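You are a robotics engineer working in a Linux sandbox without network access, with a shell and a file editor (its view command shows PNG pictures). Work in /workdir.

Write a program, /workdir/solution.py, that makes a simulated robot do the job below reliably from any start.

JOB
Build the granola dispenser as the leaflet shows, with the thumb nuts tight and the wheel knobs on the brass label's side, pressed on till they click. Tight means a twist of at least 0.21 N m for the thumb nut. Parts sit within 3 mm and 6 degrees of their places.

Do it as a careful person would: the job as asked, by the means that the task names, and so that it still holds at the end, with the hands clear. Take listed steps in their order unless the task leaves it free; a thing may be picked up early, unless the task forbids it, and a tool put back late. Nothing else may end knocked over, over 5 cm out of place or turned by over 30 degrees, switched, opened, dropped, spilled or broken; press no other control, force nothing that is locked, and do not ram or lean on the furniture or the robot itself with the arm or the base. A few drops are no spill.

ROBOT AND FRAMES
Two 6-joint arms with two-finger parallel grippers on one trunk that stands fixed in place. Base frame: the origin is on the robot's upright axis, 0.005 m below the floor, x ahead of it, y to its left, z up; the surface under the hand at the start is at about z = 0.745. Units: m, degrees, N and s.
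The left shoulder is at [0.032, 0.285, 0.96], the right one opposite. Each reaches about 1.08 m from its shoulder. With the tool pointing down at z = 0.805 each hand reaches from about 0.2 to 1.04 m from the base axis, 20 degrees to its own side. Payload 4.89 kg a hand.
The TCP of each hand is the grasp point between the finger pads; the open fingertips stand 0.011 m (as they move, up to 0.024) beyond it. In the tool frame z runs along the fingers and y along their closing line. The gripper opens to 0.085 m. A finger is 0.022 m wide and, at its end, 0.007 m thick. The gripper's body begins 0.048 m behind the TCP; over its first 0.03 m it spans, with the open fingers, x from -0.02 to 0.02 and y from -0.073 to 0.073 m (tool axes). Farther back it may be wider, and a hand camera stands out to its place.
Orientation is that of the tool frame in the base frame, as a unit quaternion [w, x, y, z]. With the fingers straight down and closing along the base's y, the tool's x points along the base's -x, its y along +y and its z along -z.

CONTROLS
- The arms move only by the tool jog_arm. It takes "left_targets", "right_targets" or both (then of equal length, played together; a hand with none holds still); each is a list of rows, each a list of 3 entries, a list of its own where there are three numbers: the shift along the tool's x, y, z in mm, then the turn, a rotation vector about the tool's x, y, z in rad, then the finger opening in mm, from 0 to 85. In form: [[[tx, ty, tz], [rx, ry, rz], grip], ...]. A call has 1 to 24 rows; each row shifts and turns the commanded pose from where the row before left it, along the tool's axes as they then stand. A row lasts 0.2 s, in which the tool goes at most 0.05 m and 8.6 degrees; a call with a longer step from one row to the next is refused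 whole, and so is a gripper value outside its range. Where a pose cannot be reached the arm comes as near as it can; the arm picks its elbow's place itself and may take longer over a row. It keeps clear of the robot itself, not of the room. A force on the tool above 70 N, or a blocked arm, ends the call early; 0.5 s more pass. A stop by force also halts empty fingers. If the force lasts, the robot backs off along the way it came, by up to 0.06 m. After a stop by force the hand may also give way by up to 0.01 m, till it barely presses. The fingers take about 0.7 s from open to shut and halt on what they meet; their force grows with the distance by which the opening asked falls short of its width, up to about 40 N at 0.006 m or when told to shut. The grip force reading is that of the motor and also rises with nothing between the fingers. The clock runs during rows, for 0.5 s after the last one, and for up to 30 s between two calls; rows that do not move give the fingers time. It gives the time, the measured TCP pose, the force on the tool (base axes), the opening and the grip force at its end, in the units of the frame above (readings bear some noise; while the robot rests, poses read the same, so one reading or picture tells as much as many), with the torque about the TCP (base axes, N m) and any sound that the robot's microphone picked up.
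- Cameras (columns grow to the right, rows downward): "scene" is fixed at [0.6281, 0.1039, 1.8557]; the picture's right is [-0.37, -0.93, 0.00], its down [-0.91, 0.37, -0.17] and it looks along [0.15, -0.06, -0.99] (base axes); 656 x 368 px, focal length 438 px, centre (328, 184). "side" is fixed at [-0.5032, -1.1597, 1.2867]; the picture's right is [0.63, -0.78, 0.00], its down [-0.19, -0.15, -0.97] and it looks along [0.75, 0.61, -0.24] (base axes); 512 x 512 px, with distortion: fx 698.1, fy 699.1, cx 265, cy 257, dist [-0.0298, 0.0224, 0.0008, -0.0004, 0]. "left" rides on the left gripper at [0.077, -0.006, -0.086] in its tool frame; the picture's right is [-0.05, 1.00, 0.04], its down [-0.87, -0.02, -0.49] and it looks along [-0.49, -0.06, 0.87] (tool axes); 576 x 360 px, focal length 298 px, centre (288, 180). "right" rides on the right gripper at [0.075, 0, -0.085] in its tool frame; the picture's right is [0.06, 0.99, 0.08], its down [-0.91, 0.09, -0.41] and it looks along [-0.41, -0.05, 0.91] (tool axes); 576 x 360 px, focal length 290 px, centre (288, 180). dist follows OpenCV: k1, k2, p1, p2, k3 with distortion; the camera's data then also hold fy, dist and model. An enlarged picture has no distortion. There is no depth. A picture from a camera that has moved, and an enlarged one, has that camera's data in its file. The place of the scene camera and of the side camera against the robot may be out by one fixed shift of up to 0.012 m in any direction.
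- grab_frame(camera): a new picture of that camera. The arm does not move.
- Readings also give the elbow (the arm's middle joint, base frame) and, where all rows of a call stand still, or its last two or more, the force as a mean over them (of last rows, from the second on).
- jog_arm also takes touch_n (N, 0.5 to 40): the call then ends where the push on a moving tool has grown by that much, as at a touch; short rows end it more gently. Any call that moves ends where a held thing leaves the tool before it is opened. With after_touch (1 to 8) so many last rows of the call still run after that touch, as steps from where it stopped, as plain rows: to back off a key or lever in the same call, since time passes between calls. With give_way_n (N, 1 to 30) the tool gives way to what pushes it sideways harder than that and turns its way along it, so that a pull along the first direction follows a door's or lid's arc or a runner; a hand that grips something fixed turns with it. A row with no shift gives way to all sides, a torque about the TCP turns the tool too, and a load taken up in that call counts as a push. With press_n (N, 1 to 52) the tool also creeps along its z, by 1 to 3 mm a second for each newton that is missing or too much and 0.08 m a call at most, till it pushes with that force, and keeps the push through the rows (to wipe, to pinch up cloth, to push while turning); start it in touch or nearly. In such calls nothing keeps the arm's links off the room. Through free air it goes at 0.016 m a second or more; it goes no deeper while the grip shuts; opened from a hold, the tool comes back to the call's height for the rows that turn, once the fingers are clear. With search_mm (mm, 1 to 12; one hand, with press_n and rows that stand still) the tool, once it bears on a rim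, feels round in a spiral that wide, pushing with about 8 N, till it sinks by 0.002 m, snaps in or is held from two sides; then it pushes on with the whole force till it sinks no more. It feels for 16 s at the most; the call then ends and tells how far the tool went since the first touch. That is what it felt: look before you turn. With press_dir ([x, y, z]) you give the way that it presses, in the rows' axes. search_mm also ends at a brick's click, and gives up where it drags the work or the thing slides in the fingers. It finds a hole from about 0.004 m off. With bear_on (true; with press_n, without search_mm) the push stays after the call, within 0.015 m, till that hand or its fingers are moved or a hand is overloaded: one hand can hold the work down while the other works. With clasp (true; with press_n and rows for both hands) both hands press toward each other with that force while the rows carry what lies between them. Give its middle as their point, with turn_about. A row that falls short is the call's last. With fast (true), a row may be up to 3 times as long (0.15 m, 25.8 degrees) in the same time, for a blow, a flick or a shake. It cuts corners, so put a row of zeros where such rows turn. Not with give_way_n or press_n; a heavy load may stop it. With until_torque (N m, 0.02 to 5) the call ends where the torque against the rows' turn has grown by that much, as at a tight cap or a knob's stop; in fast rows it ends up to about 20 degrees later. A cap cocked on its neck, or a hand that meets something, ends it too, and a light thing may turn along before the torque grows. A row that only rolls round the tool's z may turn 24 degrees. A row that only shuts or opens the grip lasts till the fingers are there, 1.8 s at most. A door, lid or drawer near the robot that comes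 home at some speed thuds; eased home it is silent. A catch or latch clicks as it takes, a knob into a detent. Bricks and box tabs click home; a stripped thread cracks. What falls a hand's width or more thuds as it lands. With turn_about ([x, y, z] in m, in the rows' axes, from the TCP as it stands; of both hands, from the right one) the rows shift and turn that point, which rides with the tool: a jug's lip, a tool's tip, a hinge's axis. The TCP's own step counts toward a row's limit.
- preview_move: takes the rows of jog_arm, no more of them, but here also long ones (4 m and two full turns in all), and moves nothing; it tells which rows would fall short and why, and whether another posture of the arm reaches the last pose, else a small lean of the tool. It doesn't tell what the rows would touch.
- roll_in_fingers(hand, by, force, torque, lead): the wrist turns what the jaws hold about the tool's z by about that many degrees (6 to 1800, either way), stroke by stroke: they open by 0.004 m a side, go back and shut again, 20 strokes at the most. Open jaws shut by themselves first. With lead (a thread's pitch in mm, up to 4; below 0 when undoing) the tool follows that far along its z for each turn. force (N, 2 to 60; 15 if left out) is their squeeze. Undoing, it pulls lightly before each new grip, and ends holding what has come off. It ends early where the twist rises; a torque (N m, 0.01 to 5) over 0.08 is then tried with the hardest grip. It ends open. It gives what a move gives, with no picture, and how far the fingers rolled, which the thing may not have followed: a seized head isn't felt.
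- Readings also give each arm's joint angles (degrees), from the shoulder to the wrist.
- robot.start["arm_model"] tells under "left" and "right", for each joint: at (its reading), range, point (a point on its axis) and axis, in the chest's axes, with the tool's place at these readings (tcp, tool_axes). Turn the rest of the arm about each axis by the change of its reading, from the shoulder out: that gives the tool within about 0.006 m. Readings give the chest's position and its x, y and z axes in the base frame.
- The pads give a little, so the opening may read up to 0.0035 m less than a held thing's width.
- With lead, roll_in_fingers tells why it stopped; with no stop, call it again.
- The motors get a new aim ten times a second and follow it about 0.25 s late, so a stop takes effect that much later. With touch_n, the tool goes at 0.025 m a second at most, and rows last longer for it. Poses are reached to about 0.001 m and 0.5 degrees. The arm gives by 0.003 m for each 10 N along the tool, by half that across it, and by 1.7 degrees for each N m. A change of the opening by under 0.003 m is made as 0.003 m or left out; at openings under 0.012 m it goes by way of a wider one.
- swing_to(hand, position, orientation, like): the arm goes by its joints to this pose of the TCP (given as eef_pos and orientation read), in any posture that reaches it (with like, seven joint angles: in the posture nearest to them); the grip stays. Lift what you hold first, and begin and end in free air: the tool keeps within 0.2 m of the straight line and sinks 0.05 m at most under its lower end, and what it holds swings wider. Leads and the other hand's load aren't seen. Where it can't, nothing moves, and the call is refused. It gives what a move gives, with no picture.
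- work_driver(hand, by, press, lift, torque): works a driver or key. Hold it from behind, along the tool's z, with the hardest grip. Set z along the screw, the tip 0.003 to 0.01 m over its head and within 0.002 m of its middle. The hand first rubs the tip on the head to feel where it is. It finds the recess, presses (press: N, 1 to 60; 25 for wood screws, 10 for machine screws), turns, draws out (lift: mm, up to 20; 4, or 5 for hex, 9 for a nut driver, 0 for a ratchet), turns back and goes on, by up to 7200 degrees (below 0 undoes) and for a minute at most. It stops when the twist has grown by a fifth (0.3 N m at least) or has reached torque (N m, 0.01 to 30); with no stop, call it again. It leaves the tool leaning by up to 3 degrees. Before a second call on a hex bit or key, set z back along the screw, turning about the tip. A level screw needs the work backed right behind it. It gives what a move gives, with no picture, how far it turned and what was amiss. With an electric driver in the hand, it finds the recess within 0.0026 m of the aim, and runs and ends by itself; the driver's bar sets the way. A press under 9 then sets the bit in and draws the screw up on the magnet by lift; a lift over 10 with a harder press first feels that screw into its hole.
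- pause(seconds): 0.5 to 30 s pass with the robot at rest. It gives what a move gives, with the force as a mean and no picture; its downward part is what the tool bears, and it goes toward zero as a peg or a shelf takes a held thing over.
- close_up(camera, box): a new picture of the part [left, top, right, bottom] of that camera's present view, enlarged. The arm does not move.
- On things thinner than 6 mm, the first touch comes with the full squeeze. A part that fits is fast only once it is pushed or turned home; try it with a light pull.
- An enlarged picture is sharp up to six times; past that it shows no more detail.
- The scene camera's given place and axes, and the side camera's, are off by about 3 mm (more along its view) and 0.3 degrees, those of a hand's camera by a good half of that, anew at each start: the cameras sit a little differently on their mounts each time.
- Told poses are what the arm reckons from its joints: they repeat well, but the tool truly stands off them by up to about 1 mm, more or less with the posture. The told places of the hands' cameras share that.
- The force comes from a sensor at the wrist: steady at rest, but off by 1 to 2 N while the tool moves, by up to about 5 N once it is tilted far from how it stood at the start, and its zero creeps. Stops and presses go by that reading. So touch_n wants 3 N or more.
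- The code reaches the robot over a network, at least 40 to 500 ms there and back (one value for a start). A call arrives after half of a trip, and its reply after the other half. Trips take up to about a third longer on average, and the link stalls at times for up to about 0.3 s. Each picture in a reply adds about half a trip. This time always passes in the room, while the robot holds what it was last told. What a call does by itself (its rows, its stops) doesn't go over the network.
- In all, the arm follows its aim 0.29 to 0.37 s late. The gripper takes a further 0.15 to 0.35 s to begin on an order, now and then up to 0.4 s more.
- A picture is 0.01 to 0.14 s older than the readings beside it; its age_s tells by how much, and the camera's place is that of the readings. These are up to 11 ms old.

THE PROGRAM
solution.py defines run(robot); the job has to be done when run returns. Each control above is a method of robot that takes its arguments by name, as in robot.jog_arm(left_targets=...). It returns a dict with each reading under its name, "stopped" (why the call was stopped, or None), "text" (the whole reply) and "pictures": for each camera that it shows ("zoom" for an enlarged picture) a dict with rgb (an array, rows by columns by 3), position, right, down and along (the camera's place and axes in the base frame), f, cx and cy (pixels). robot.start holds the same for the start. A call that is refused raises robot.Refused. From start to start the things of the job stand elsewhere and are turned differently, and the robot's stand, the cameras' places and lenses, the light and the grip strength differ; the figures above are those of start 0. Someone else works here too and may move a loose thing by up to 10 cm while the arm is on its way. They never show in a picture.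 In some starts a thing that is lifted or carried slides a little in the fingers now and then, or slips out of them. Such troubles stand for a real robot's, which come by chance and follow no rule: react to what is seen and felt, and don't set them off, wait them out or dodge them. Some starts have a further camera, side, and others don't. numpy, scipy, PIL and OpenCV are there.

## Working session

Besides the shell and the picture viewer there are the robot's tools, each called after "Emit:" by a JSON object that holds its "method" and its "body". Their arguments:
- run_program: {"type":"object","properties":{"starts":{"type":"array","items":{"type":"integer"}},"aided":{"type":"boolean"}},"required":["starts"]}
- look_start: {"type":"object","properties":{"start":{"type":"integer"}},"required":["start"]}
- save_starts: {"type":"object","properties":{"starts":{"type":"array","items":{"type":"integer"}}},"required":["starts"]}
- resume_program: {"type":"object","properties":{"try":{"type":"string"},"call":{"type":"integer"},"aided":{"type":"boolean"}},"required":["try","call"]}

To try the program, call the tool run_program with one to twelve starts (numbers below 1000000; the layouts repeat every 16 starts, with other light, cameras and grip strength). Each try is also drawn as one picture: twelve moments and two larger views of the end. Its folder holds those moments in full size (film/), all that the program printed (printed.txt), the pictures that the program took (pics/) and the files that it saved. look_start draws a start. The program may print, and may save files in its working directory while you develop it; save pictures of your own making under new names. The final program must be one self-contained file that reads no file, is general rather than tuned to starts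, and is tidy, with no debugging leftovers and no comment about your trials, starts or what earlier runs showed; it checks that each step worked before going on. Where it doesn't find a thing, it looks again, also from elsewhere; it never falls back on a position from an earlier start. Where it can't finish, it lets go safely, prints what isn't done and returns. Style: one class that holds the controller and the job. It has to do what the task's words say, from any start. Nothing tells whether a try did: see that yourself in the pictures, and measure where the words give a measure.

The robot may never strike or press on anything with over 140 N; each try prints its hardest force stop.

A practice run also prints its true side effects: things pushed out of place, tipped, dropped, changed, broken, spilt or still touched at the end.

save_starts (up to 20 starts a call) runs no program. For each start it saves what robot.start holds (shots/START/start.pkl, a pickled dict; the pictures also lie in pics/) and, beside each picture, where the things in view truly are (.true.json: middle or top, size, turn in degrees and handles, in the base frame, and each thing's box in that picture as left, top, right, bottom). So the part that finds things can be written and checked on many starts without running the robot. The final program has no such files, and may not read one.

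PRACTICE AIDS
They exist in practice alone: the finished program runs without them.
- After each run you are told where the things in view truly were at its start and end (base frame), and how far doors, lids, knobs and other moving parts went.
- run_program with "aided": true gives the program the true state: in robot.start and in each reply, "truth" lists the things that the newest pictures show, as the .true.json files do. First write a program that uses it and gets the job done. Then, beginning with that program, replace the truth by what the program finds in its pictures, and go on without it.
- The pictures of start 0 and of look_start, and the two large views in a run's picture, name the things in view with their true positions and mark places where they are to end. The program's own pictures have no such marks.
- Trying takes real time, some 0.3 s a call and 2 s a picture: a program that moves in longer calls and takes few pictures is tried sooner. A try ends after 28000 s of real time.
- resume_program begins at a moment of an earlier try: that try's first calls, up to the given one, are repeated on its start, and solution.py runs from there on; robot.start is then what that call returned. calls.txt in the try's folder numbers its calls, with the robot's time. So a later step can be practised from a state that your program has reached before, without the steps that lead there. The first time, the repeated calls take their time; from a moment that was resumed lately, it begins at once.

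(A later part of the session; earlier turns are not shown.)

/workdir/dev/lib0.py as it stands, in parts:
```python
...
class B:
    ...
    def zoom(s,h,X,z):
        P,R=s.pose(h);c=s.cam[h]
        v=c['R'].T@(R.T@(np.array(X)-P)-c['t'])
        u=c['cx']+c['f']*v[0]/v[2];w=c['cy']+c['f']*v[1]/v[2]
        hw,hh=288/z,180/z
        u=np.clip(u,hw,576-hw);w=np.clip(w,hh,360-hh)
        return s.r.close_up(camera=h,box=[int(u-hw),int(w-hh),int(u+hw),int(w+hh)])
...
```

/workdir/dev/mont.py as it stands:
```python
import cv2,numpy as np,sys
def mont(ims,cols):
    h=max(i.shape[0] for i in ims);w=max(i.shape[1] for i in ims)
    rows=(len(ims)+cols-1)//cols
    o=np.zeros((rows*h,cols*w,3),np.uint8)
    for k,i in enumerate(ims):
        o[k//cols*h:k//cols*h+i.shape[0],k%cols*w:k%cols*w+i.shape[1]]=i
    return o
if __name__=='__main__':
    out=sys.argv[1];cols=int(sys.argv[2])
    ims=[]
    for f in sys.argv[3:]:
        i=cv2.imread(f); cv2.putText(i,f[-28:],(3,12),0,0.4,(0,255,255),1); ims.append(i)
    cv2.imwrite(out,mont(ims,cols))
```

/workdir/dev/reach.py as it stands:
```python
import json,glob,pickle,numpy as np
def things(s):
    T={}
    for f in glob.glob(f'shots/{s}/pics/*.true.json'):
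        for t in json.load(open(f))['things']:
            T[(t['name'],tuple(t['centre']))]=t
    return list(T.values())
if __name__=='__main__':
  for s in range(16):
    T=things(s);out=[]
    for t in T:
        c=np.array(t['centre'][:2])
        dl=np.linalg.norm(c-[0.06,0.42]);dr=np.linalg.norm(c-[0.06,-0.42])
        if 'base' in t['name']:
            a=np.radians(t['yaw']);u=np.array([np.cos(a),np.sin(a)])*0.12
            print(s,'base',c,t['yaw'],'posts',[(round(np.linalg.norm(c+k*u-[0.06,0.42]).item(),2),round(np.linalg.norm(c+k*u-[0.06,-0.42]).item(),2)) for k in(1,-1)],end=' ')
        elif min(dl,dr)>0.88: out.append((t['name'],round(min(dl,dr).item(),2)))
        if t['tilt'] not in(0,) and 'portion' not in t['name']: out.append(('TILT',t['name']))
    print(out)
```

```bash
cd /workdir; cat > dev/sizes.py <<'E'
import sys; sys.path.insert(0,'dev')
from reach import *
names=None;M=[]
for s in range(16):
    T={t['name']:t['size'] for t in things(s)}
    names=sorted(T);M.append(np.concatenate([T[n] for n in names]))
M=np.array(M)*1000
u,sv,vt=np.linalg.svd(M)
k=np.abs(u[:,0]);d=np.abs(vt[0])*sv[0]
for ref in (k[12],k.mean()):
  for i,n in enumerate(names): print(n,np.round(d[3*i:3*i+3]*ref,2))
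print(np.round(k/k.mean(),4))
E
python3 dev/sizes.py
cat > dev/tri.py <<'E'
import json,numpy as np,glob,cv2
def load(f):
    j=json.load(open(f[:-4]+'.json'));j={k:np.array(v) if isinstance(v,list) else v for k,v in j.items()}
    j['rgb']=cv2.imread(f)[:,:,::-1].copy();return j
def ray(j,u,v):
    d=j['along']+j['right']*(u-j['cx'])/j['f']+j['down']*(v-j['cy'])/j['f'];return j['position'],d/np.linalg.norm(d)
def tri(obs):
    A=np.zeros((3,3));b=np.zeros(3)
    for j,u,v in obs:
        o,d=ray(j,u%576,v%360);Mx=np.eye(3)-np.outer(d,d);A+=Mx;b+=Mx@o
    return np.linalg.solve(A,b)
def onz(j,u,v,z):
    o,d=ray(j,u%576,v%360);return o+d*(z-o[2])/d[2]
E
python3 - <<'E'
import sys; sys.path.insert(0,'/workdir/dev')
from tri import *
np.set_printoptions(precision=1,suppress=True)
A=[load(f) for f in sorted(glob.glob('/workdir/runs/003_start12/pics/*zoom.png'))]
Bq=[load(f) for f in sorted(glob.glob('/workdir/runs/005_start12/pics/*zoom.png'))]
def loc(X,c,yaw):
    a=np.radians(yaw);d=(X-[c[0],c[1],0.730])*1000
    return np.array([d[0]*np.cos(a)+d[1]*np.sin(a),-d[0]*np.sin(a)+d[1]*np.cos(a),d[2]])
def onp(j,u,v,c,yaw,ax,val):
    o,d=ray(j,u%576,v%360);a=loc(o,c,yaw);b=loc(o+d,c,yaw)-a;return a+b*(val-a[ax])/b[ax]
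c=(0.706,-0.574);y=179
print('chute top',[onp(A[3],u,v,c,y,2,71) for u,v in[(198,439),(361,440),(355,638),(203,636),(211,451),(348,452),(215,522),(215,558)]])
print('chute floor',[onp(A[3],u,v,c,y,2,22) for u,v in[(231,489),(342,489),(252,489),(324,489),(252,573)]])
print('chute side',[onp(A[5],u,v,c,y,1,20.5) for u,v in[(1337,598),(1490,563),(1490,435),(1347,474),(1402,506),(1423,501),(1399,575),(1426,568),(1392,588),(1435,578)]])
print('chute end',[onp(A[4],u,v,c,y,0,25.4) for u,v in[(789,572),(927,572),(797,446),(925,445),(797,454)]],[onp(A[4],u,v,c,y,2,0) for u,v in[(823,427),(903,426)]])
c=(0.87,-0.579);y=-151
print('hop top',[onp(A[12],u,v,c,y,2,111) for u,v in[(146,116),(289,34),(396,272),(265,331),(155,118)]])
print('hop collar',[onp(A[13],u,v,c,y,2,0) for u,v in[(874,38),(798,81),(925,111)]],loc(tri([(A[13],872,54),(A[14],1506,97)]),c,y))
c=(0.769,-0.383);y=-96
print('lid',[loc(tri([(A[9],*a),(A[10],*b)]),c,y) for a,b in[((146,1146),(725,1173)),((444,1172),(1009,1190)),((419,1357),(975,1301)),((222,1272),(808,1284)),((347,1282),(916,1290))]])
c=(0.816,-0.201);y=-8
print('stud tip',loc(tri([(Bq[2],1441,149),(Bq[3],292,604)]),c,y),'post top',loc(tri([(Bq[2],1449,142),(Bq[3],293,472)]),c,y))
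print('rim',[onp(Bq[1],u,v,c,y,2,17) for u,v in[(791,29),(968,50),(932,291),(772,271),(797,37),(961,56),(927,285),(779,266),(769,299)]])
print('base end',[onp(Bq[4],u,v,c,y,0,-137.5) for u,v in[(708,389),(705,410),(1031,413),(1033,434)]])
E
```

```text
bridge plate [265.86  54.31   9.44]
crumb dish [78.56 54.31 14.94]
granola chute [50.62 41.06 71.06]
granola dispenser base [275.12 132.2  100.09]
granola hopper [ 87.93  54.31 110.55]
hopper lid [89.87 56.13 25.34]
portion wheel [39.19 35.38 64.71]
thumb nut [28.12 28.12 14.03]
wheel knob [31.87 31.87 22.56]
bridge plate [274.75  56.13   9.75]
crumb dish [81.19 56.13 15.44]
granola chute [52.31 42.44 73.44]
granola dispenser base [284.32 136.62 103.44]
granola hopper [ 90.87  56.13 114.25]
hopper lid [92.87 58.   26.19]
portion wheel [40.5  36.56 66.87]
thumb nut [29.06 29.06 14.5 ]
wheel knob [32.94 32.94 23.32]
[0.9716 1.0124 0.9998 1.0267 0.9979 1.0161 0.993  0.9894 0.9676 1.0196
 0.9786 1.0229 0.9676 0.9874 1.0155 1.0337]
chute top [array([27.6, 21.8, 71. ]), array([ 27.3, -19.7,  71. ]), array([-23.2, -19.6,  71. ]), array([-23.1,  22.1,  71. ]), array([24.7, 18.6, 71. ]), array([ 24.5, -16.5,  71. ]), array([ 7.2, 18. , 71. ]), array([-2.1, 18.2, 71. ])]
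chute floor [array([15.5, 19.5, 22. ]), array([ 15.6, -15.9,  22. ]), array([15.5, 12.7, 22. ]), array([ 15.6, -10.2,  22. ]), array([-10.8,  13. ,  22. ])]
chute side [array([-26.3,  20.5,  67.4]), array([24.6, 20.5, 67.5]), array([25.1, 20.5, 16.9]), array([-26.6,  20.5,  15.8]), array([-5. , 20.5, 36.7]), array([ 2.3, 20.5, 37. ]), array([-5. , 20.5, 64.1]), array([ 4.1, 20.5, 63.8]), array([-7.1, 20.5, 68.4]), array([ 7.1, 20.5, 68.4])]
chute end [array([25.4, 21.7, 67.6]), array([ 25.4, -19.6,  67.8]), array([25.4, 22.3, 16.6]), array([ 25.4, -19.6,  16.6]), array([25.4, 22. , 20.1])] [array([17.9, 15. ,  0. ]), array([ 18. , -12.5,   0. ])]
hop top [array([ 45.9,  27.9, 111. ]), array([ 47. , -26.7, 111. ]), array([-41.4, -27.1, 111. ]), array([-41.7,  27.8, 111. ]), array([ 44. ,  25.5, 111. ])]
hop collar [array([ 32.1, -24.9,   0. ]), array([31.6, 23.4,  0. ]), array([-22.9, -25.8,   0. ])] [ 28.8 -21.8   5.7]
lid [array([ 46.1, -30.2,   6.1]), array([-44.1, -30.1,   5.9]), array([-43.9,  26.4,   6.7]), array([19.3,  4. , 20.4]), array([-18.1,   3.6,  20.8])]
stud tip [-120.    -0.1   98. ] post top [-120.2   -0.1   75.9]
rim [array([-92.6, -31.3,  17. ]), array([-93. ,  30.2,  17. ]), array([-8. , 30.5, 17. ]), array([ -7.7, -30.9,  17. ]), array([-90.3, -29. ,  17. ]), array([-90.9,  28.1,  17. ]), array([-10. ,  28.2,  17. ]), array([ -9.9, -28.4,  17. ]), array([  3.3, -31.1,  17. ])]
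base end [array([-137.5,  -65.3,    0.5]), array([-137.5,  -65.6,   10.3]), array([-137.5,   65. ,    0. ]), array([-137.5,   65.3,   10.1])]
```

```bash
mkdir -p /workdir/src; cd /workdir; cat > src/00_head.py <<'E'
"""Builds the granola dispenser with two arms.

The scene camera finds the parts roughly. The hand cameras, calibrated on the bridge plate, fit
each part's edges to get its exact pose: on the table, in the fingers and once it is in its place.
Poses are 4 x 4 matrices in the base frame; lengths are in metres, except in the drawings (mm).
"""
import itertools
from types import SimpleNamespace

import cv2
import numpy as np
from scipy.spatial.transform import Rotation

MM = 0.001
HANDS = ("left", "right")
SIDE = {"left": 1.0, "right": -1.0}
UP = np.array([0.0, 0.0, 1.0])


# ---------------------------------------------------------------------------------- geometry

def shift(x=0.0, y=0.0, z=0.0):
    pose = np.eye(4)
    pose[:3, 3] = x, y, z
    return pose


def turn(axis, degrees):
    i, j = {"x": (1, 2), "y": (2, 0), "z": (0, 1)}[axis]
    pose = np.eye(4)
    pose[i, i] = pose[j, j] = np.cos(np.radians(degrees))
    pose[j, i] = np.sin(np.radians(degrees))
    pose[i, j] = -pose[j, i]
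    return pose


def nudge(six):
    """The pose made of a shift and a rotation vector."""
    pose = shift(*six[:3])
    pose[:3, :3] = cv2.Rodrigues(np.array(six[3:6], float))[0]
    return pose


def inv(pose):
    return np.linalg.inv(pose)


def carry(pose, points):
    return points @ pose[:3, :3].T + pose[:3, 3]


def unit(vectors):
    return vectors / (np.linalg.norm(vectors, axis=-1, keepdims=True) + 1e-12)


def wrap(degrees, period=360.0):
    return (degrees + period / 2) % period - period / 2


def heading(vector):
    return np.degrees(np.arctan2(vector[1], vector[0]))


def angle_between(a, b):
    return np.degrees(np.arccos(np.clip(unit(a) @ unit(b), -1, 1)))


def rotvec(pose):
    return Rotation.from_matrix(pose[:3, :3]).as_rotvec()


def gap(a, b):
    """How far two poses lie apart, in metres and in degrees."""
    return np.linalg.norm(a[:3, 3] - b[:3, 3]), np.degrees(np.linalg.norm(rotvec(inv(a) @ b)))


# ------------------------------------------------------------------------------------ solids
# A shape is a list of boxes and rods; one marked "cut" is taken out of those before it.

def box(length, width, bottom, top, x=0.0, y=0.0, cut=False, frame=np.eye(4), rod=False, seen=True):
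    pose = frame @ shift(x * MM, y * MM, (bottom + top) / 2 * MM)
    half = np.array([length, width, top - bottom]) / 2 * MM
    return SimpleNamespace(pose=pose, back=inv(pose), half=half, cut=cut, rod=rod, seen=seen)


def rod(diameter, bottom, top, **more):
    return box(diameter, diameter, bottom, top, rod=True, **more)


def beyond(solid, points):
    """How far points lie beyond each pair of a solid's faces; all below zero means inside."""
    local = np.abs(carry(solid.back, points))
    if solid.rod:
        return np.stack([np.hypot(local[..., 0], local[..., 1]), local[..., 2]], -1) - solid.half[1:]
    return local - solid.half


def inside(shape, points):
    filled = np.zeros(points.shape[:-1], bool)
    for solid in shape:
        filled[beyond(solid, points).max(-1) < 0] = not solid.cut
    return filled


def distance_to(shape, points):
    """Distance of points from a shape, with its hollows counted as filled."""
    nearest = np.full(points.shape[:-1], np.inf)
    for solid in shape:
        if not solid.cut:
            over = beyond(solid, points)
            nearest = np.minimum(nearest, np.linalg.norm(np.maximum(over, 0), axis=-1) + np.minimum(over.max(-1), 0))
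    return nearest


def hides(shape, points, eye):
    """Which points the shape hides from the eye."""
    spans = []
    for solid in shape:
        start = carry(solid.back, points)
        way = unit(carry(solid.back, eye) - start) + 1e-9
        ends = np.stack([(-solid.half - start) / way, (solid.half - start) / way])
        enter, leave = ends.min(0).max(1), ends.max(0).min(1)
        if solid.rod:
            a = (way[:, :2] ** 2).sum(1)
            b = (way[:, :2] * start[:, :2]).sum(1)
            root = np.sqrt(np.maximum(b * b - a * ((start[:, :2] ** 2).sum(1) - solid.half[0] ** 2), 0))
            enter, leave = np.maximum(enter, (-b - root) / a), np.minimum(leave, (-b + root) / a)
        spans.append((enter, leave))
    probes = np.maximum(np.concatenate(spans), 0) + 0.4 * MM
    filled = np.zeros(probes.shape, bool)
    for solid, (enter, leave) in zip(shape, spans):
        filled[(probes > enter) & (probes < leave)] = not solid.cut
    return (filled & (probes < np.linalg.norm(eye - points, axis=1))).any(0)


def creases(shape, spacing):
    """Points along a shape's edges, and the edges' directions there."""
    rows = []
    for solid in (solid for solid in shape if solid.seen):
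        local = []
        if solid.rod:
            count = max(24, int(2 * np.pi * solid.half[0] / spacing))
            for angle, end in itertools.product(np.arange(count) * 2 * np.pi / count, (-1, 1)):
                out = np.array([np.cos(angle), np.sin(angle), 0])
                local.append(((out + end * UP) * solid.half, np.cross(UP, out), out))
        else:
            for axis, a, b in itertools.product(range(3), (-1, 1), (-1, 1)):
                along, first, second = np.roll(np.eye(3), -axis, 0)
                count = int(2 * solid.half[axis] / spacing)
                for part in (np.arange(count) + 0.5) / max(count, 1) * 2 - 1:
                    local.append(((part * along + a * first + b * second) * solid.half, along, first))
        placed = np.array(local) @ solid.pose[:3, :3].T
        placed[:, 0] += solid.pose[:3, 3]
        rows.append(placed)
    points, along, first = np.concatenate(rows).transpose(1, 0, 2)
    second = np.cross(along, first)
    around = sum(inside(shape, points + 0.1 * MM * (a * first + b * second)).astype(int)
                 for a, b in itertools.product((-1, 1), repeat=2))
    return points[around % 2 == 1], along[around % 2 == 1]


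def flanks(shape, eye, spacing):
    """Points along the outlines of a shape's rods as the eye sees them, and their directions."""
    points, along = [np.zeros((0, 3))], [np.zeros((0, 3))]
    for solid in shape:
        local = carry(solid.back, eye)
        if solid.rod and solid.seen and not solid.cut and np.hypot(*local[:2]) > 3 * solid.half[0]:
            heights = np.arange(spacing / 2 - solid.half[2], solid.half[2], spacing)
            for side in (-1, 1):
                angle = np.arctan2(local[1], local[0]) + side * np.arccos(solid.half[0] / np.hypot(*local[:2]))
                rim = solid.half[0] * np.array([np.cos(angle), np.sin(angle), 0])
                points.append(carry(solid.pose, rim + heights[:, None] * UP))
                along.append(np.tile(solid.pose[:3, 2], (len(heights), 1)))
    return np.concatenate(points), np.concatenate(along)


E
cat > src/05_shapes.py <<'E'
# ---------------------------------------------------------------------------------- drawings
# At full size, each from the middle of its foot; the wheel from its middle, long end along -y.

AXLE = turn("x", 90)
DRAWINGS = {
    "base": [box(294, 140, 0, 12)]
    + [solid for x in (-51, 51) for solid in (box(91, 65, 12, 16, x), box(86, 60, 12, 16, x, cut=True))]
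    + [solid for x in (-128, 128) for solid in (rod(24, 12, 82, x=x), rod(8, 82, 107, x=x))],
    "bridge": [box(284, 58, 0, 10)]
    + [box(33, 33, 0, 10, x, cut=True) for x in (-51, 51)]
    + [rod(9.5, 0, 10, x=x, cut=True) for x in (-128, 128)],
    "dish": [box(84, 58, 0, 16), box(79, 53, 2.5, 16, cut=True)],
    "nut": [rod(30, 0, 15), rod(8.4, 0, 15, cut=True)],
    "chute": [box(31, 31, 0, 22), box(54, 44, 22, 76), box(48, 38, 25, 76, cut=True), box(25, 25, 0, 25, cut=True),
              box(9.4, 44, 43, 76, cut=True)],
    "wheel": [rod(8, -26, 43, frame=AXLE), rod(16, -17.5, 17.5, frame=AXLE)]
    + [box(42, 3, -17.5, 17.5, frame=AXLE @ turn("z", angle)) for angle in (0, 60, 120)],
    "knob": [rod(20, 0, 10), rod(34, 10, 24)],
    "hopper": [box(62, 52, 0, 12), box(48, 38, 0, 12, cut=True), box(94, 58, 117.9, 118), box(89, 53, 117.9, 118, cut=True)],
    "lid": [box(87, 51, 0, 7), box(96, 60, 7, 11), box(40, 13, 11, 27)],
}


E
cat > src/20_fit.py <<'E'
    # -------------------------------------------------------------------------- fitting edges

    @staticmethod
    def pixels(view, local):
        """Columns and rows of points that are given in the camera's frame."""
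        return view.f * local[..., :2] / np.maximum(local[..., 2:], 0.01) + view.centre

    @staticmethod
    def sample(image, pixels):
        flat = pixels.reshape(len(pixels), -1, 2).astype(np.float32)
        values = cv2.remap(image, flat, None, cv2.INTER_LINEAR, borderMode=cv2.BORDER_REPLICATE)
        return values.reshape(pixels.shape[:-1] + image.shape[2:])

    def sized(self, pose):
        """The pose of a drawing, with the size that the parts have at this start."""
        return pose @ np.diag([self.scale, self.scale, self.scale, 1.0])

    def outline(self, view, kind, drawing, screens=()):
        """The edge points of a part (drawing: its sized pose) that a view shows, and their directions."""
        shape = DRAWINGS[kind]
        eye = view.pose[:3, 3]
        local_eye = carry(inv(drawing), eye)
        points, along = map(np.concatenate, zip(self.edges[kind], flanks(shape, local_eye, 1.5 * MM)))
        world = carry(drawing, points)
        where = self.pixels(view, carry(inv(view.pose), world))
        shown = ((where > 3) & (where < np.array(view.image.shape[1::-1]) - 4)).all(1)
        shown &= np.abs((unit(points - local_eye) * along).sum(1)) < 0.97
        shown &= ~hides(shape, points, local_eye)
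        for screen, pose in list(screens) + view.screens:
            shown &= ~hides(screen, carry(inv(pose), world), carry(inv(pose), eye))
        return points[shown], along[shown]

    def trace(self, view, to_camera, points, along, reach):
        """Looks to both sides of each edge point, by reach pixels, for an edge in the picture."""
        where = self.pixels(view, carry(to_camera, points))
        tangent = unit(self.pixels(view, carry(to_camera, points + MM * along)) - where)
        normal = tangent[:, ::-1] * [1, -1]
        steps = np.arange(-np.ceil(reach) - 1.5, np.ceil(reach) + 1.6, 0.5)
        grid = (where[:, None, None] + normal[:, None, None] * steps[:, None, None]
                + tangent[:, None, None] * np.arange(-2, 3)[:, None])
        profile = self.sample(view.image, grid).mean(2)
        slope = np.linalg.norm(profile[:, 2:] - profile[:, :-2], axis=2)
        before, here, after = slope[:, :-2], slope[:, 1:-1], slope[:, 2:]
        contrast = here / (profile[:, 2:-2].mean(2) + 40)
        peak = (here >= before) & (here > after) & (contrast > 0.02)
        offset = steps[2:-2] + 0.25 * (after - before) / np.maximum(2 * here - before - after, 1e-6)
        merit = peak * np.sqrt(contrast) * np.exp(-(steps[2:-2] / reach) ** 2)
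        best = np.arange(len(points)), merit.argmax(1)
        weight = peak[best] * contrast[best] / (contrast[best] + 0.05)
        return where + normal * np.where(peak[best], offset[best], 0)[:, None], normal, weight

    def fit(self, views, kind, to_camera, spread, screens=(), reaches=(3.0, 1.5, 0.8, 0.5)):
        """Finds the numbers x for which the drawing, placed by to_camera(x, view), lies on the views' edges.

        Each number is expected within its spread of zero; reaches are how far (mm) each round looks for edges.
        Gives the numbers, the share of the edge points that were found, and how unsure each number is.
        """
        spread = np.array(spread, float)
        x = np.zeros(len(spread))
        share, doubt = 0.0, spread
        for reach in reaches:
            traced = []
            for view in views:
                placed = to_camera(x * spread, view)
                points, along = self.outline(view, kind, view.pose @ placed, screens)
                if len(points) > 8:
                    span = max(1.5, reach * MM * view.f / np.median(carry(placed, points)[:, 2]))
                    traced.append((view, points, *self.trace(view, placed, points, along, span), np.full(len(points), span)))
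            if not traced:
                break
            weight, span = (np.concatenate([row[i] for row in traced]) for i in (4, 5))

            def misses(values):
                return np.concatenate([((self.pixels(view, carry(to_camera(values * spread, view), points)) - found) * normal).sum(1)
                                       for view, points, found, normal, _, _ in traced])

            miss = misses(x)
            slopes = np.stack([(misses(x + 1e-3 * step) - miss) / 1e-3 for step in np.eye(len(x))], 1)
            for _ in range(6):
                trust = 0.25 * weight / (1 + (4 * miss / span) ** 2) ** 2
                normal_matrix = slopes.T @ (slopes * trust[:, None]) + np.eye(len(x))
                step = np.linalg.solve(normal_matrix, -slopes.T @ (trust * miss) - x)
                x, miss = x + step, miss + slopes @ step
            share = np.mean((weight > 0) & (np.abs(miss) < np.maximum(1.0, span / 2)))
            doubt = np.sqrt(np.diag(np.linalg.inv(normal_matrix))) * spread
        return x * spread, share, doubt

E
cat > dev/geo.py <<'E'
import sys; sys.path.insert(0,'/workdir/dev')
from tri import load,glob
from mont import mont
src=''.join(open('/workdir/src/'+f).read() for f in('00_head.py','05_shapes.py'))+'class V:\n'+open('/workdir/src/20_fit.py').read()
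exec(src)
np.set_printoptions(precision=2,suppress=True,linewidth=150)
v=V();v.scale=0.936;v.edges={k:creases(s,2*MM) for k,s in DRAWINGS.items()}
def mk(f):
    j=load(f);T=np.eye(4);T[:3,:3]=Rotation.from_matrix(np.array([j['right'],j['down'],j['along']]).T).as_matrix();T[:3,3]=j['position']
    return SimpleNamespace(pose=T,told=T,f=j['f'],centre=np.array([j['cx'],j['cy']])-0.5,image=cv2.GaussianBlur(j['rgb'].astype(np.float32),(0,0),0.7),rgb=j['rgb'],screens=[])
def draw(v,view,kind,placed,z=1):
    im=cv2.resize(view.rgb[:,:,::-1].copy(),None,fx=z,fy=z,interpolation=cv2.INTER_CUBIC)
    p,a=v.outline(view,kind,view.pose@placed)
    for u in v.pixels(view,carry(placed,p)): cv2.circle(im,tuple((((u+0.5)*z-0.5)*16).astype(int)),12,(255,0,255),-1,cv2.LINE_AA,4)
    return im
A=[mk(f) for f in sorted(glob.glob('/workdir/runs/003_start12/pics/*zoom.png'))]
Bq=[mk(f) for f in sorted(glob.glob('/workdir/runs/005_start12/pics/*zoom.png'))]
S={'knob':(A[0:3],.607,-.633,0),'chute':(A[3:6],.706,-.574,179),'nut':(A[6:9],.657,-.401,0),'lid':(A[9:12],.769,-.383,-96),'hopper':(A[12:15],.87,-.579,-151),
'dish':(A[18:21],.685,.148,17),'wheel':(A[15:18],.733+.0076,.276+.0025,-72),'base':(Bq[:7],.816,-.201,-8),'bridge':(Bq[7:],.624,-.156,-92)}
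if __name__=='__main__':
  ims=[]
  for k in sys.argv[1:]:
    views,x,y,yaw=S[k];P=shift(x,y,0.7302+(0.0177 if k=='wheel' else 0))@turn('z',yaw)
    E0=nudge([0,0,0,0,0,0])
    def tc(x,view): return inv(view.told@E0@nudge(x[4:10]))@v.sized(P@nudge([x[0],x[1],x[2],0,0,x[3]]))
    r,sh,d=v.fit(views,k,tc,[.002,.002,.001,.02]+[.002]*3+[.003]*3,reaches=(5,4,3,2,1.5,1,.8,.5,.5))
    print(k,r*1000,round(sh,2))
    ims+=[draw(v,w,k,tc(r,w)) for w in views[:3]]
  cv2.imwrite('/workdir/v/a.png',mont(ims,3))
E
python3 dev/geo.py chute nut knob dish bridge
```

```text
chute [ 0.18  0.25 -1.07 -3.86  0.8   1.42  1.89 -0.57  0.48  0.26] 0.86
nut [-1.41  2.14  0.93 -0.    2.46  1.07  0.71 -0.    1.62  0.35] 0.51
knob [-0.9  -0.86 -0.53 -0.    1.03  1.46  0.98 -1.78 -0.31  0.07] 0.64
dish [-0.   -0.51 -0.3   8.02  1.09  0.79 -2.72 -0.79  0.15  0.58] 0.82
bridge [ 0.77 -0.1  -0.3  -5.3   0.77  1.83  2.35 -1.58 -2.08  4.17] 0.61
```

View /workdir/v/a.png

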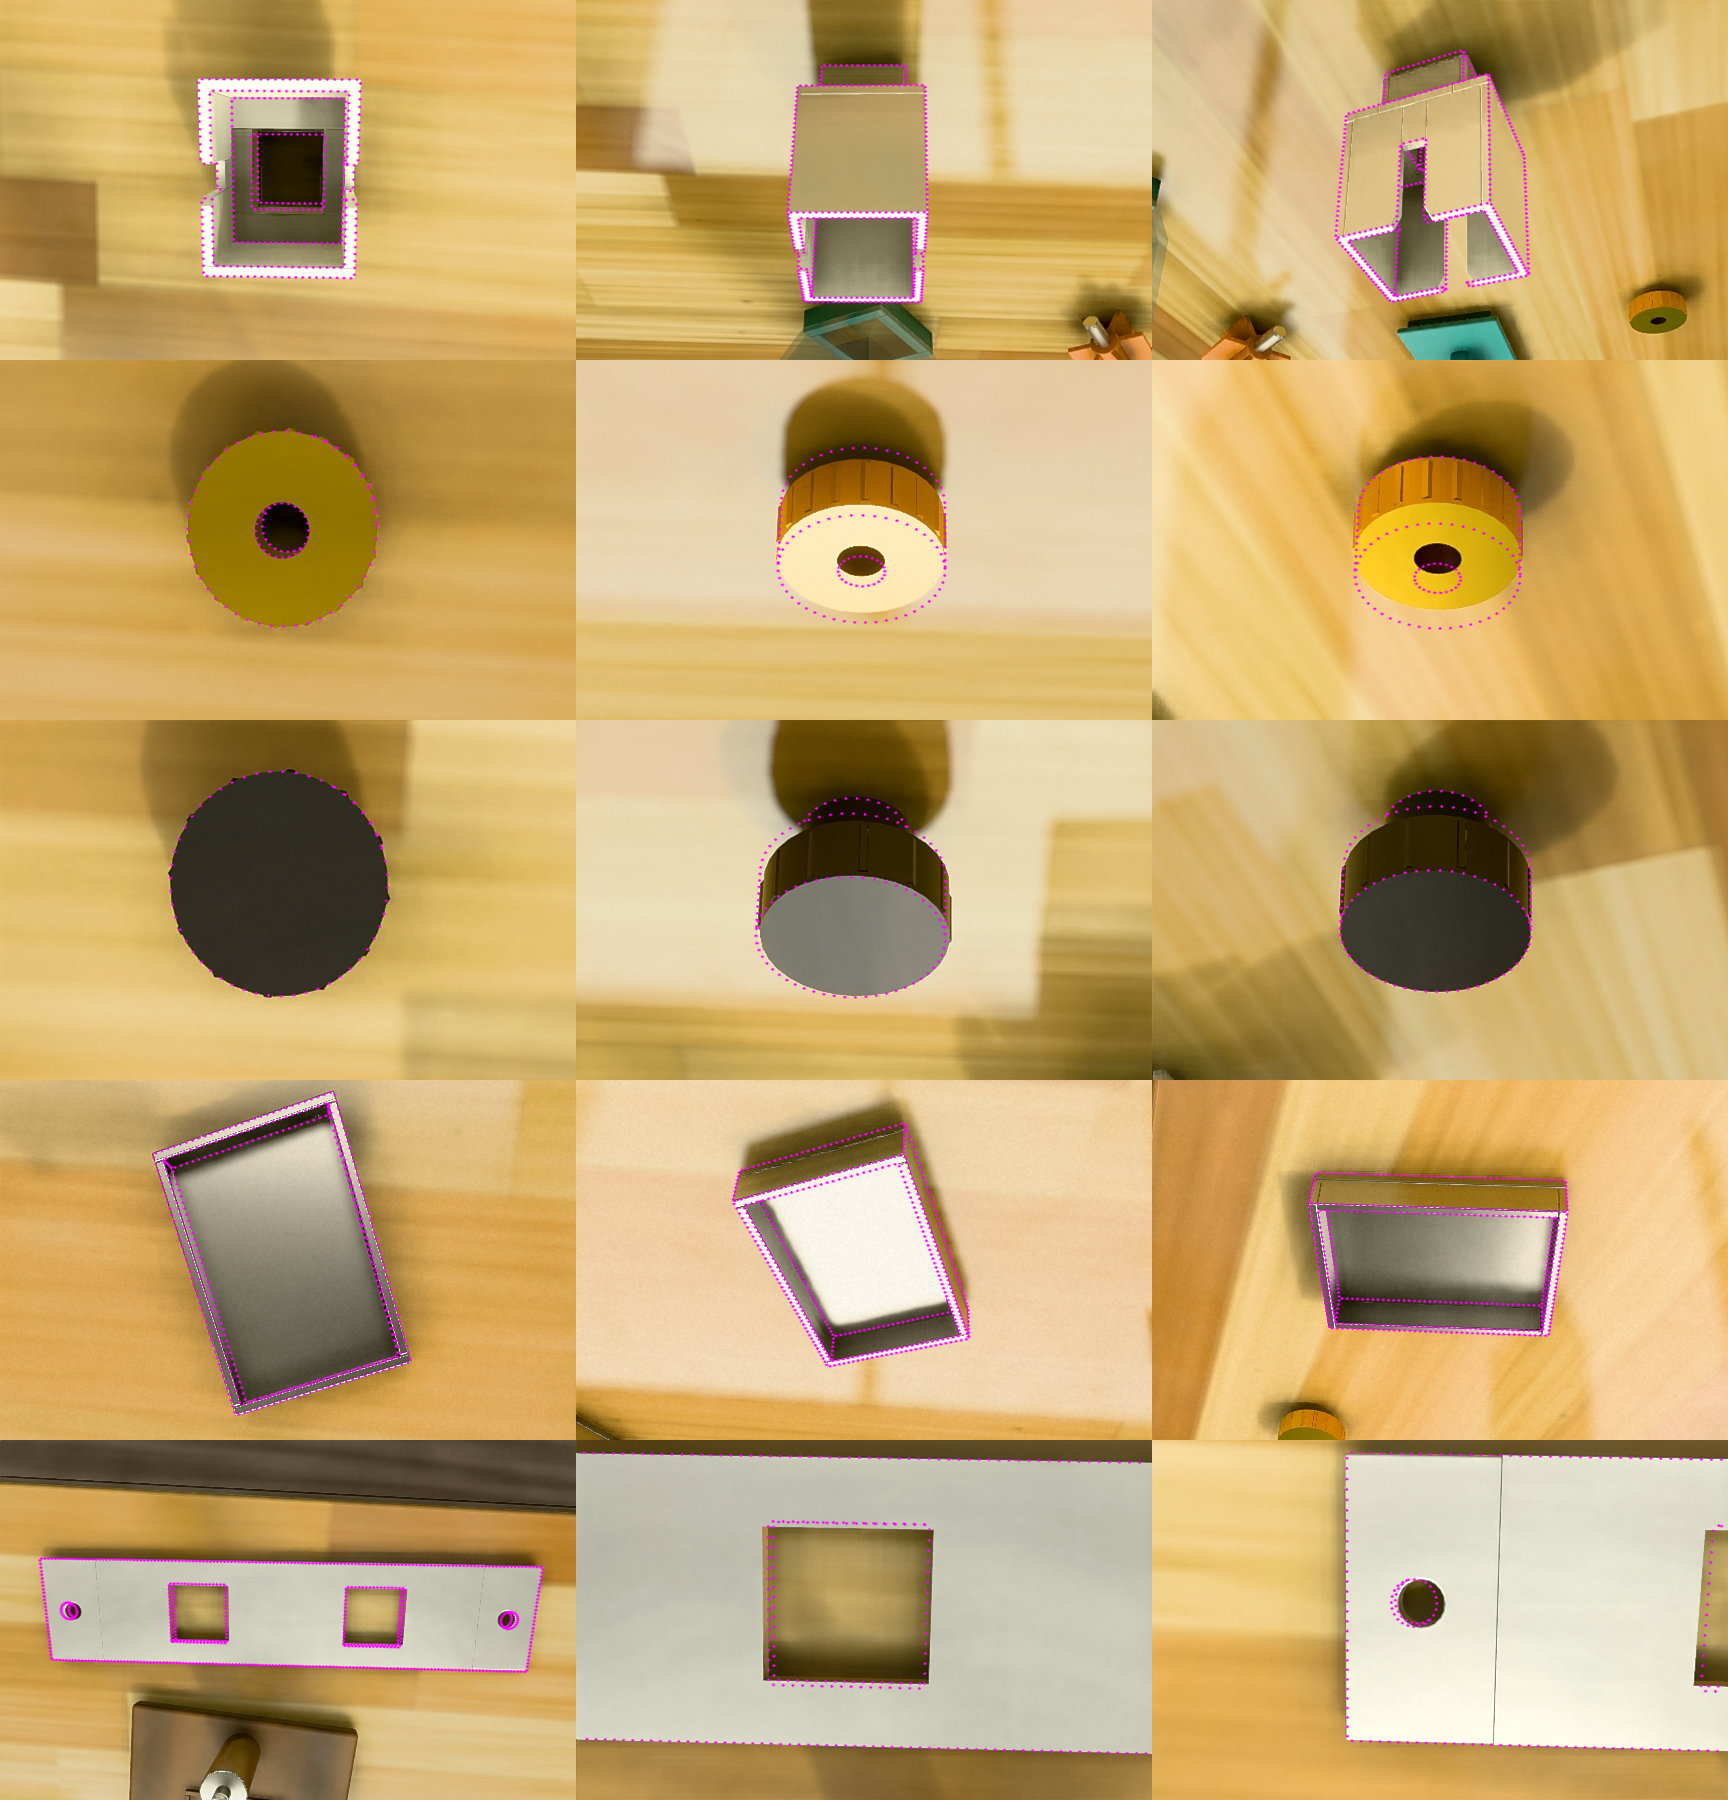

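```bash
cd /workdir; cat > dev/dims.py <<'E'
import sys; sys.path.insert(0,'/workdir/dev')
from geo import *
from scipy.spatial import cKDTree
PAR={
'base':(dict(L=294,W=140,H=11,dx=52,rl=91,rw=65,rh=16,il=86,iw=60,px=127,pd=24,ph=83,sd=8,sh=107),lambda L,W,H,dx,rl,rw,rh,il,iw,px,pd,ph,sd,sh:[box(L,W,0,H)]+[s for x in(-dx,dx) for s in(box(rl,rw,H,rh,x),box(il,iw,H,rh,x,cut=True))]+[s for x in(-px,px) for s in(rod(pd,H,ph,x=x),rod(sd,ph,sh,x=x))]),
'bridge':(dict(L=284,W=58,H=10,dx=52,a=33,b=32,px=127,d=9.5),lambda L,W,H,dx,a,b,px,d:[box(L,W,0,H)]+[box(a,b,0,H,x,cut=True) for x in(-dx,dx)]+[rod(d,0,H,x=x,cut=True) for x in(-px,px)]),
'dish':(dict(L=84,W=58,H=16,l=79,w=53,f=2.5),lambda L,W,H,l,w,f:[box(L,W,0,H),box(l,w,f,H,cut=True)]),
'nut':(dict(D=29.6,b=5,H=15,d=8.4),lambda D,b,H,d:[rod(D,b,H),rod(d,0,H,cut=True)]),
'chute':(dict(a=31,b=30,h=22,L=54,W=44,H=76,l=48,w=38,f=25,ia=27,ib=25,sw=9.4,sb=43),lambda a,b,h,L,W,H,l,w,f,ia,ib,sw,sb:[box(a,b,0,h),box(L,W,h,H),box(l,w,f,H,cut=True),box(ia,ib,0,f,cut=True),box(sw,W,sb,H,cut=True)]),
'wheel':(dict(d=8,a=26,b=43,hd=16,w=17.5,D=42,t=3),lambda d,a,b,hd,w,D,t:[rod(d,-a,b,frame=AXLE),rod(hd,-w,w,frame=AXLE)]+[box(D,t,-w,w,frame=AXLE@turn('z',g)) for g in(0,60,120)]),
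'knob':(dict(d=20,b=12,D=33.4,H=24),lambda d,b,D,H:[rod(d,0,b),rod(D,b,H)]),
'hopper':(dict(a=62,b=52,h=12,c=48,d=38,L=94,W=58,l=89,w=53,H=118),lambda a,b,h,c,d,L,W,l,w,H:[box(a,b,0,h),box(c,d,h-2,h,cut=True),box(a-6,b-6,0,h-2,cut=True),box(L,W,H-.3,H),box(l,w,H-.3,H,cut=True)]),
'lid':(dict(a=87,b=51,h=7,L=96,W=60,H=10,l=40,w=13,T=27),lambda a,b,h,L,W,H,l,w,T:[box(a,b,0,h),box(L,W,h,H),box(l,w,H,T)]),
}
def solve(k,views,P,he,free=1.5,rounds=(3,2,1.5,1.2,1,.8,.6,.5,.5,.4)):
    d0,fn=PAR[k];names=list(d0);d=np.array([d0[n] for n in names],float);dd=d.copy()
    nv=len(views)
    spread=np.array([.002,.002,.0005,.02]+[.0004]*3+[.001]*3+[.0004]*(3*nv))
    x=np.zeros(len(spread))
    def tc(x,i): return inv(views[i].told@nudge(x[4:10]+he)@shift(*x[10+3*i:13+3*i]))@v.sized(P@nudge([x[0],x[1],x[2],0,0,x[3]]))
    for it,reach in enumerate(rounds):
        DRAWINGS[k]=fn(*d);v.edges[k]=creases(DRAWINGS[k],1.0731*MM)
        alt=[fn(*(d+1e-4*e)) for e in np.eye(len(d))];altc=[creases(a,1.0731*MM) for a in alt]
        J=[];Rr=[];W=[];SP=[]
        for i,w in enumerate(views):
            T=tc(x*spread,i);p,a=v.outline(w,k,w.pose@T)
            if len(p)<8: continue
            eye=inv(T)[:3,3]
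            span=max(1.5,reach*MM*w.f/np.median(carry(T,p)[:,2]))
            found,n,wt=v.trace(w,T,p,a,span)
            f=lambda T,p:((v.pixels(w,carry(T,p))-found)*n).sum(1)
            m=f(T,p);cols=[(f(tc((x+1e-3*e)*spread,i),p)-m)/1e-3 for e in np.eye(len(x))]
            for s_,c_ in zip(alt,altc):
                q=np.concatenate([c_[0],flanks(s_,eye,1.5*MM)[0]]);ds,ix=cKDTree(q).query(p)
                cols.append(np.where(ds<1e-6,(f(T,q[ix])-m)/1e-4,0)*free*(it>0))
            J.append(np.stack(cols,1));Rr.append(m);W.append(wt);SP.append(np.full(len(m),span))
        J,m,W,SP=map(np.concatenate,(J,Rr,W,SP));z=np.r_[x,(d-dd)/free]
        for _ in range(8):
            tr=.25*W/(1+(3*m/SP)**2)**2;N=J.T@(J*tr[:,None])+np.eye(len(z));st=np.linalg.solve(N,-J.T@(tr*m)-z);z+=st;m+=J@st
        x=z[:len(x)];d=dd+z[len(x):]*free
    sd=np.sqrt(np.diag(np.linalg.inv(N)))[len(x):]*free
    print(k,' '.join(f'{n}={a:.2f}({s:.2f})' for n,a,s in zip(names,d,sd)),'| pose',(x*spread)[:10]*1000)
    return [draw(v,w,k,tc(x*spread,i)) for i,w in enumerate(views)]
if __name__=='__main__':
  ims={}
  for k in PAR:
    views,x,y,yaw=S[k];P=shift(x,y,0.7300+(0.0177 if k=='wheel' else 0))@turn('z',yaw)
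    he=np.array([1.1,.8,-2.7,0,0,0] if k in('dish','wheel') else [.8,1.5,2.0,-.5,0,0])*1e-3
    ims[k]=solve(k,views,P,he)
  cv2.imwrite('/workdir/v/a.png',mont(ims['wheel']+ims['hopper']+ims['lid']+ims['base'][1:4],3))
E
time python3 dev/dims.py
```

```text
base L=295.91(0.40) W=139.25(0.20) H=13.22(0.09) dx=51.37(0.07) rl=91.45(0.14) rw=64.89(0.10) rh=15.54(0.09) il=86.28(0.14) iw=60.36(0.09) px=126.87(0.18) pd=23.19(0.08) ph=81.69(0.17) sd=7.90(0.12) sh=105.68(0.23) | pose [-0.01  0.65  0.99 -3.05 -0.01 -0.48  0.26 -1.3   0.71  0.6 ]
bridge L=284.02(0.48) W=58.16(0.11) H=9.98(0.06) dx=51.09(0.14) a=35.13(0.09) b=31.08(0.09) px=126.19(0.23) d=9.50(0.14) | pose [ 0.42 -0.68 -0.36 -0.01  0.01  0.23 -0.08 -1.03 -0.25  0.6 ]
dish L=83.90(0.21) W=57.97(0.16) H=15.77(0.19) l=78.76(0.20) w=52.68(0.15) f=4.05(0.24) | pose [-0.24 -0.4  -0.04  8.5   0.04  0.01 -0.03 -0.04  0.08  0.08]
nut D=30.02(0.09) b=4.56(0.65) H=14.63(0.64) d=8.56(0.10) | pose [-0.24  0.05 -0.1  -0.    0.09  0.15  0.05 -0.34  0.18  0.06]
chute a=31.53(0.67) b=28.98(0.51) h=21.54(0.32) L=53.98(0.15) W=44.10(0.13) H=75.27(0.31) l=48.02(0.16) w=38.02(0.13) f=25.32(0.47) ia=27.64(0.27) ib=24.32(0.24) sw=9.21(0.21) sb=42.76(0.43) | pose [ 0.1   0.16 -0.01 -4.19  0.04 -0.   -0.   -0.39  0.46  0.23]
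wheel d=8.08(0.12) a=25.06(0.16) b=42.52(0.15) hd=16.08(0.44) w=16.95(0.06) D=41.64(0.13) t=3.00(0.09) | pose [ 0.05 -0.55  0.03 -4.62  0.01  0.   -0.02 -0.05  0.07  0.06]
knob d=20.05(0.35) b=11.90(0.23) D=33.84(0.09) H=23.91(0.22) | pose [-0.69 -0.65 -0.19 -0.    0.02  0.15  0.06 -0.42  0.    0.07]
hopper a=60.94(0.23) b=50.93(0.17) h=14.53(0.21) c=48.33(0.20) d=38.34(0.19) L=94.08(0.23) W=58.11(0.15) l=87.95(0.22) w=51.99(0.14) H=118.18(0.28) | pose [-0.    0.46 -0.13  2.69 -0.09  0.09  0.03 -0.89  0.36  0.83]
lid a=87.24(0.76) b=51.00(0.79) h=6.37(0.39) L=95.80(0.23) W=59.20(0.16) H=9.43(0.39) l=39.33(0.30) w=12.18(0.16) T=27.55(0.40) | pose [-0.17  0.18 -0.14 -4.22  0.09  0.06  0.01 -0.22  0.31  0.26]
real	0m17.711s
user	0m23.747s
sys	0m0.191s
```

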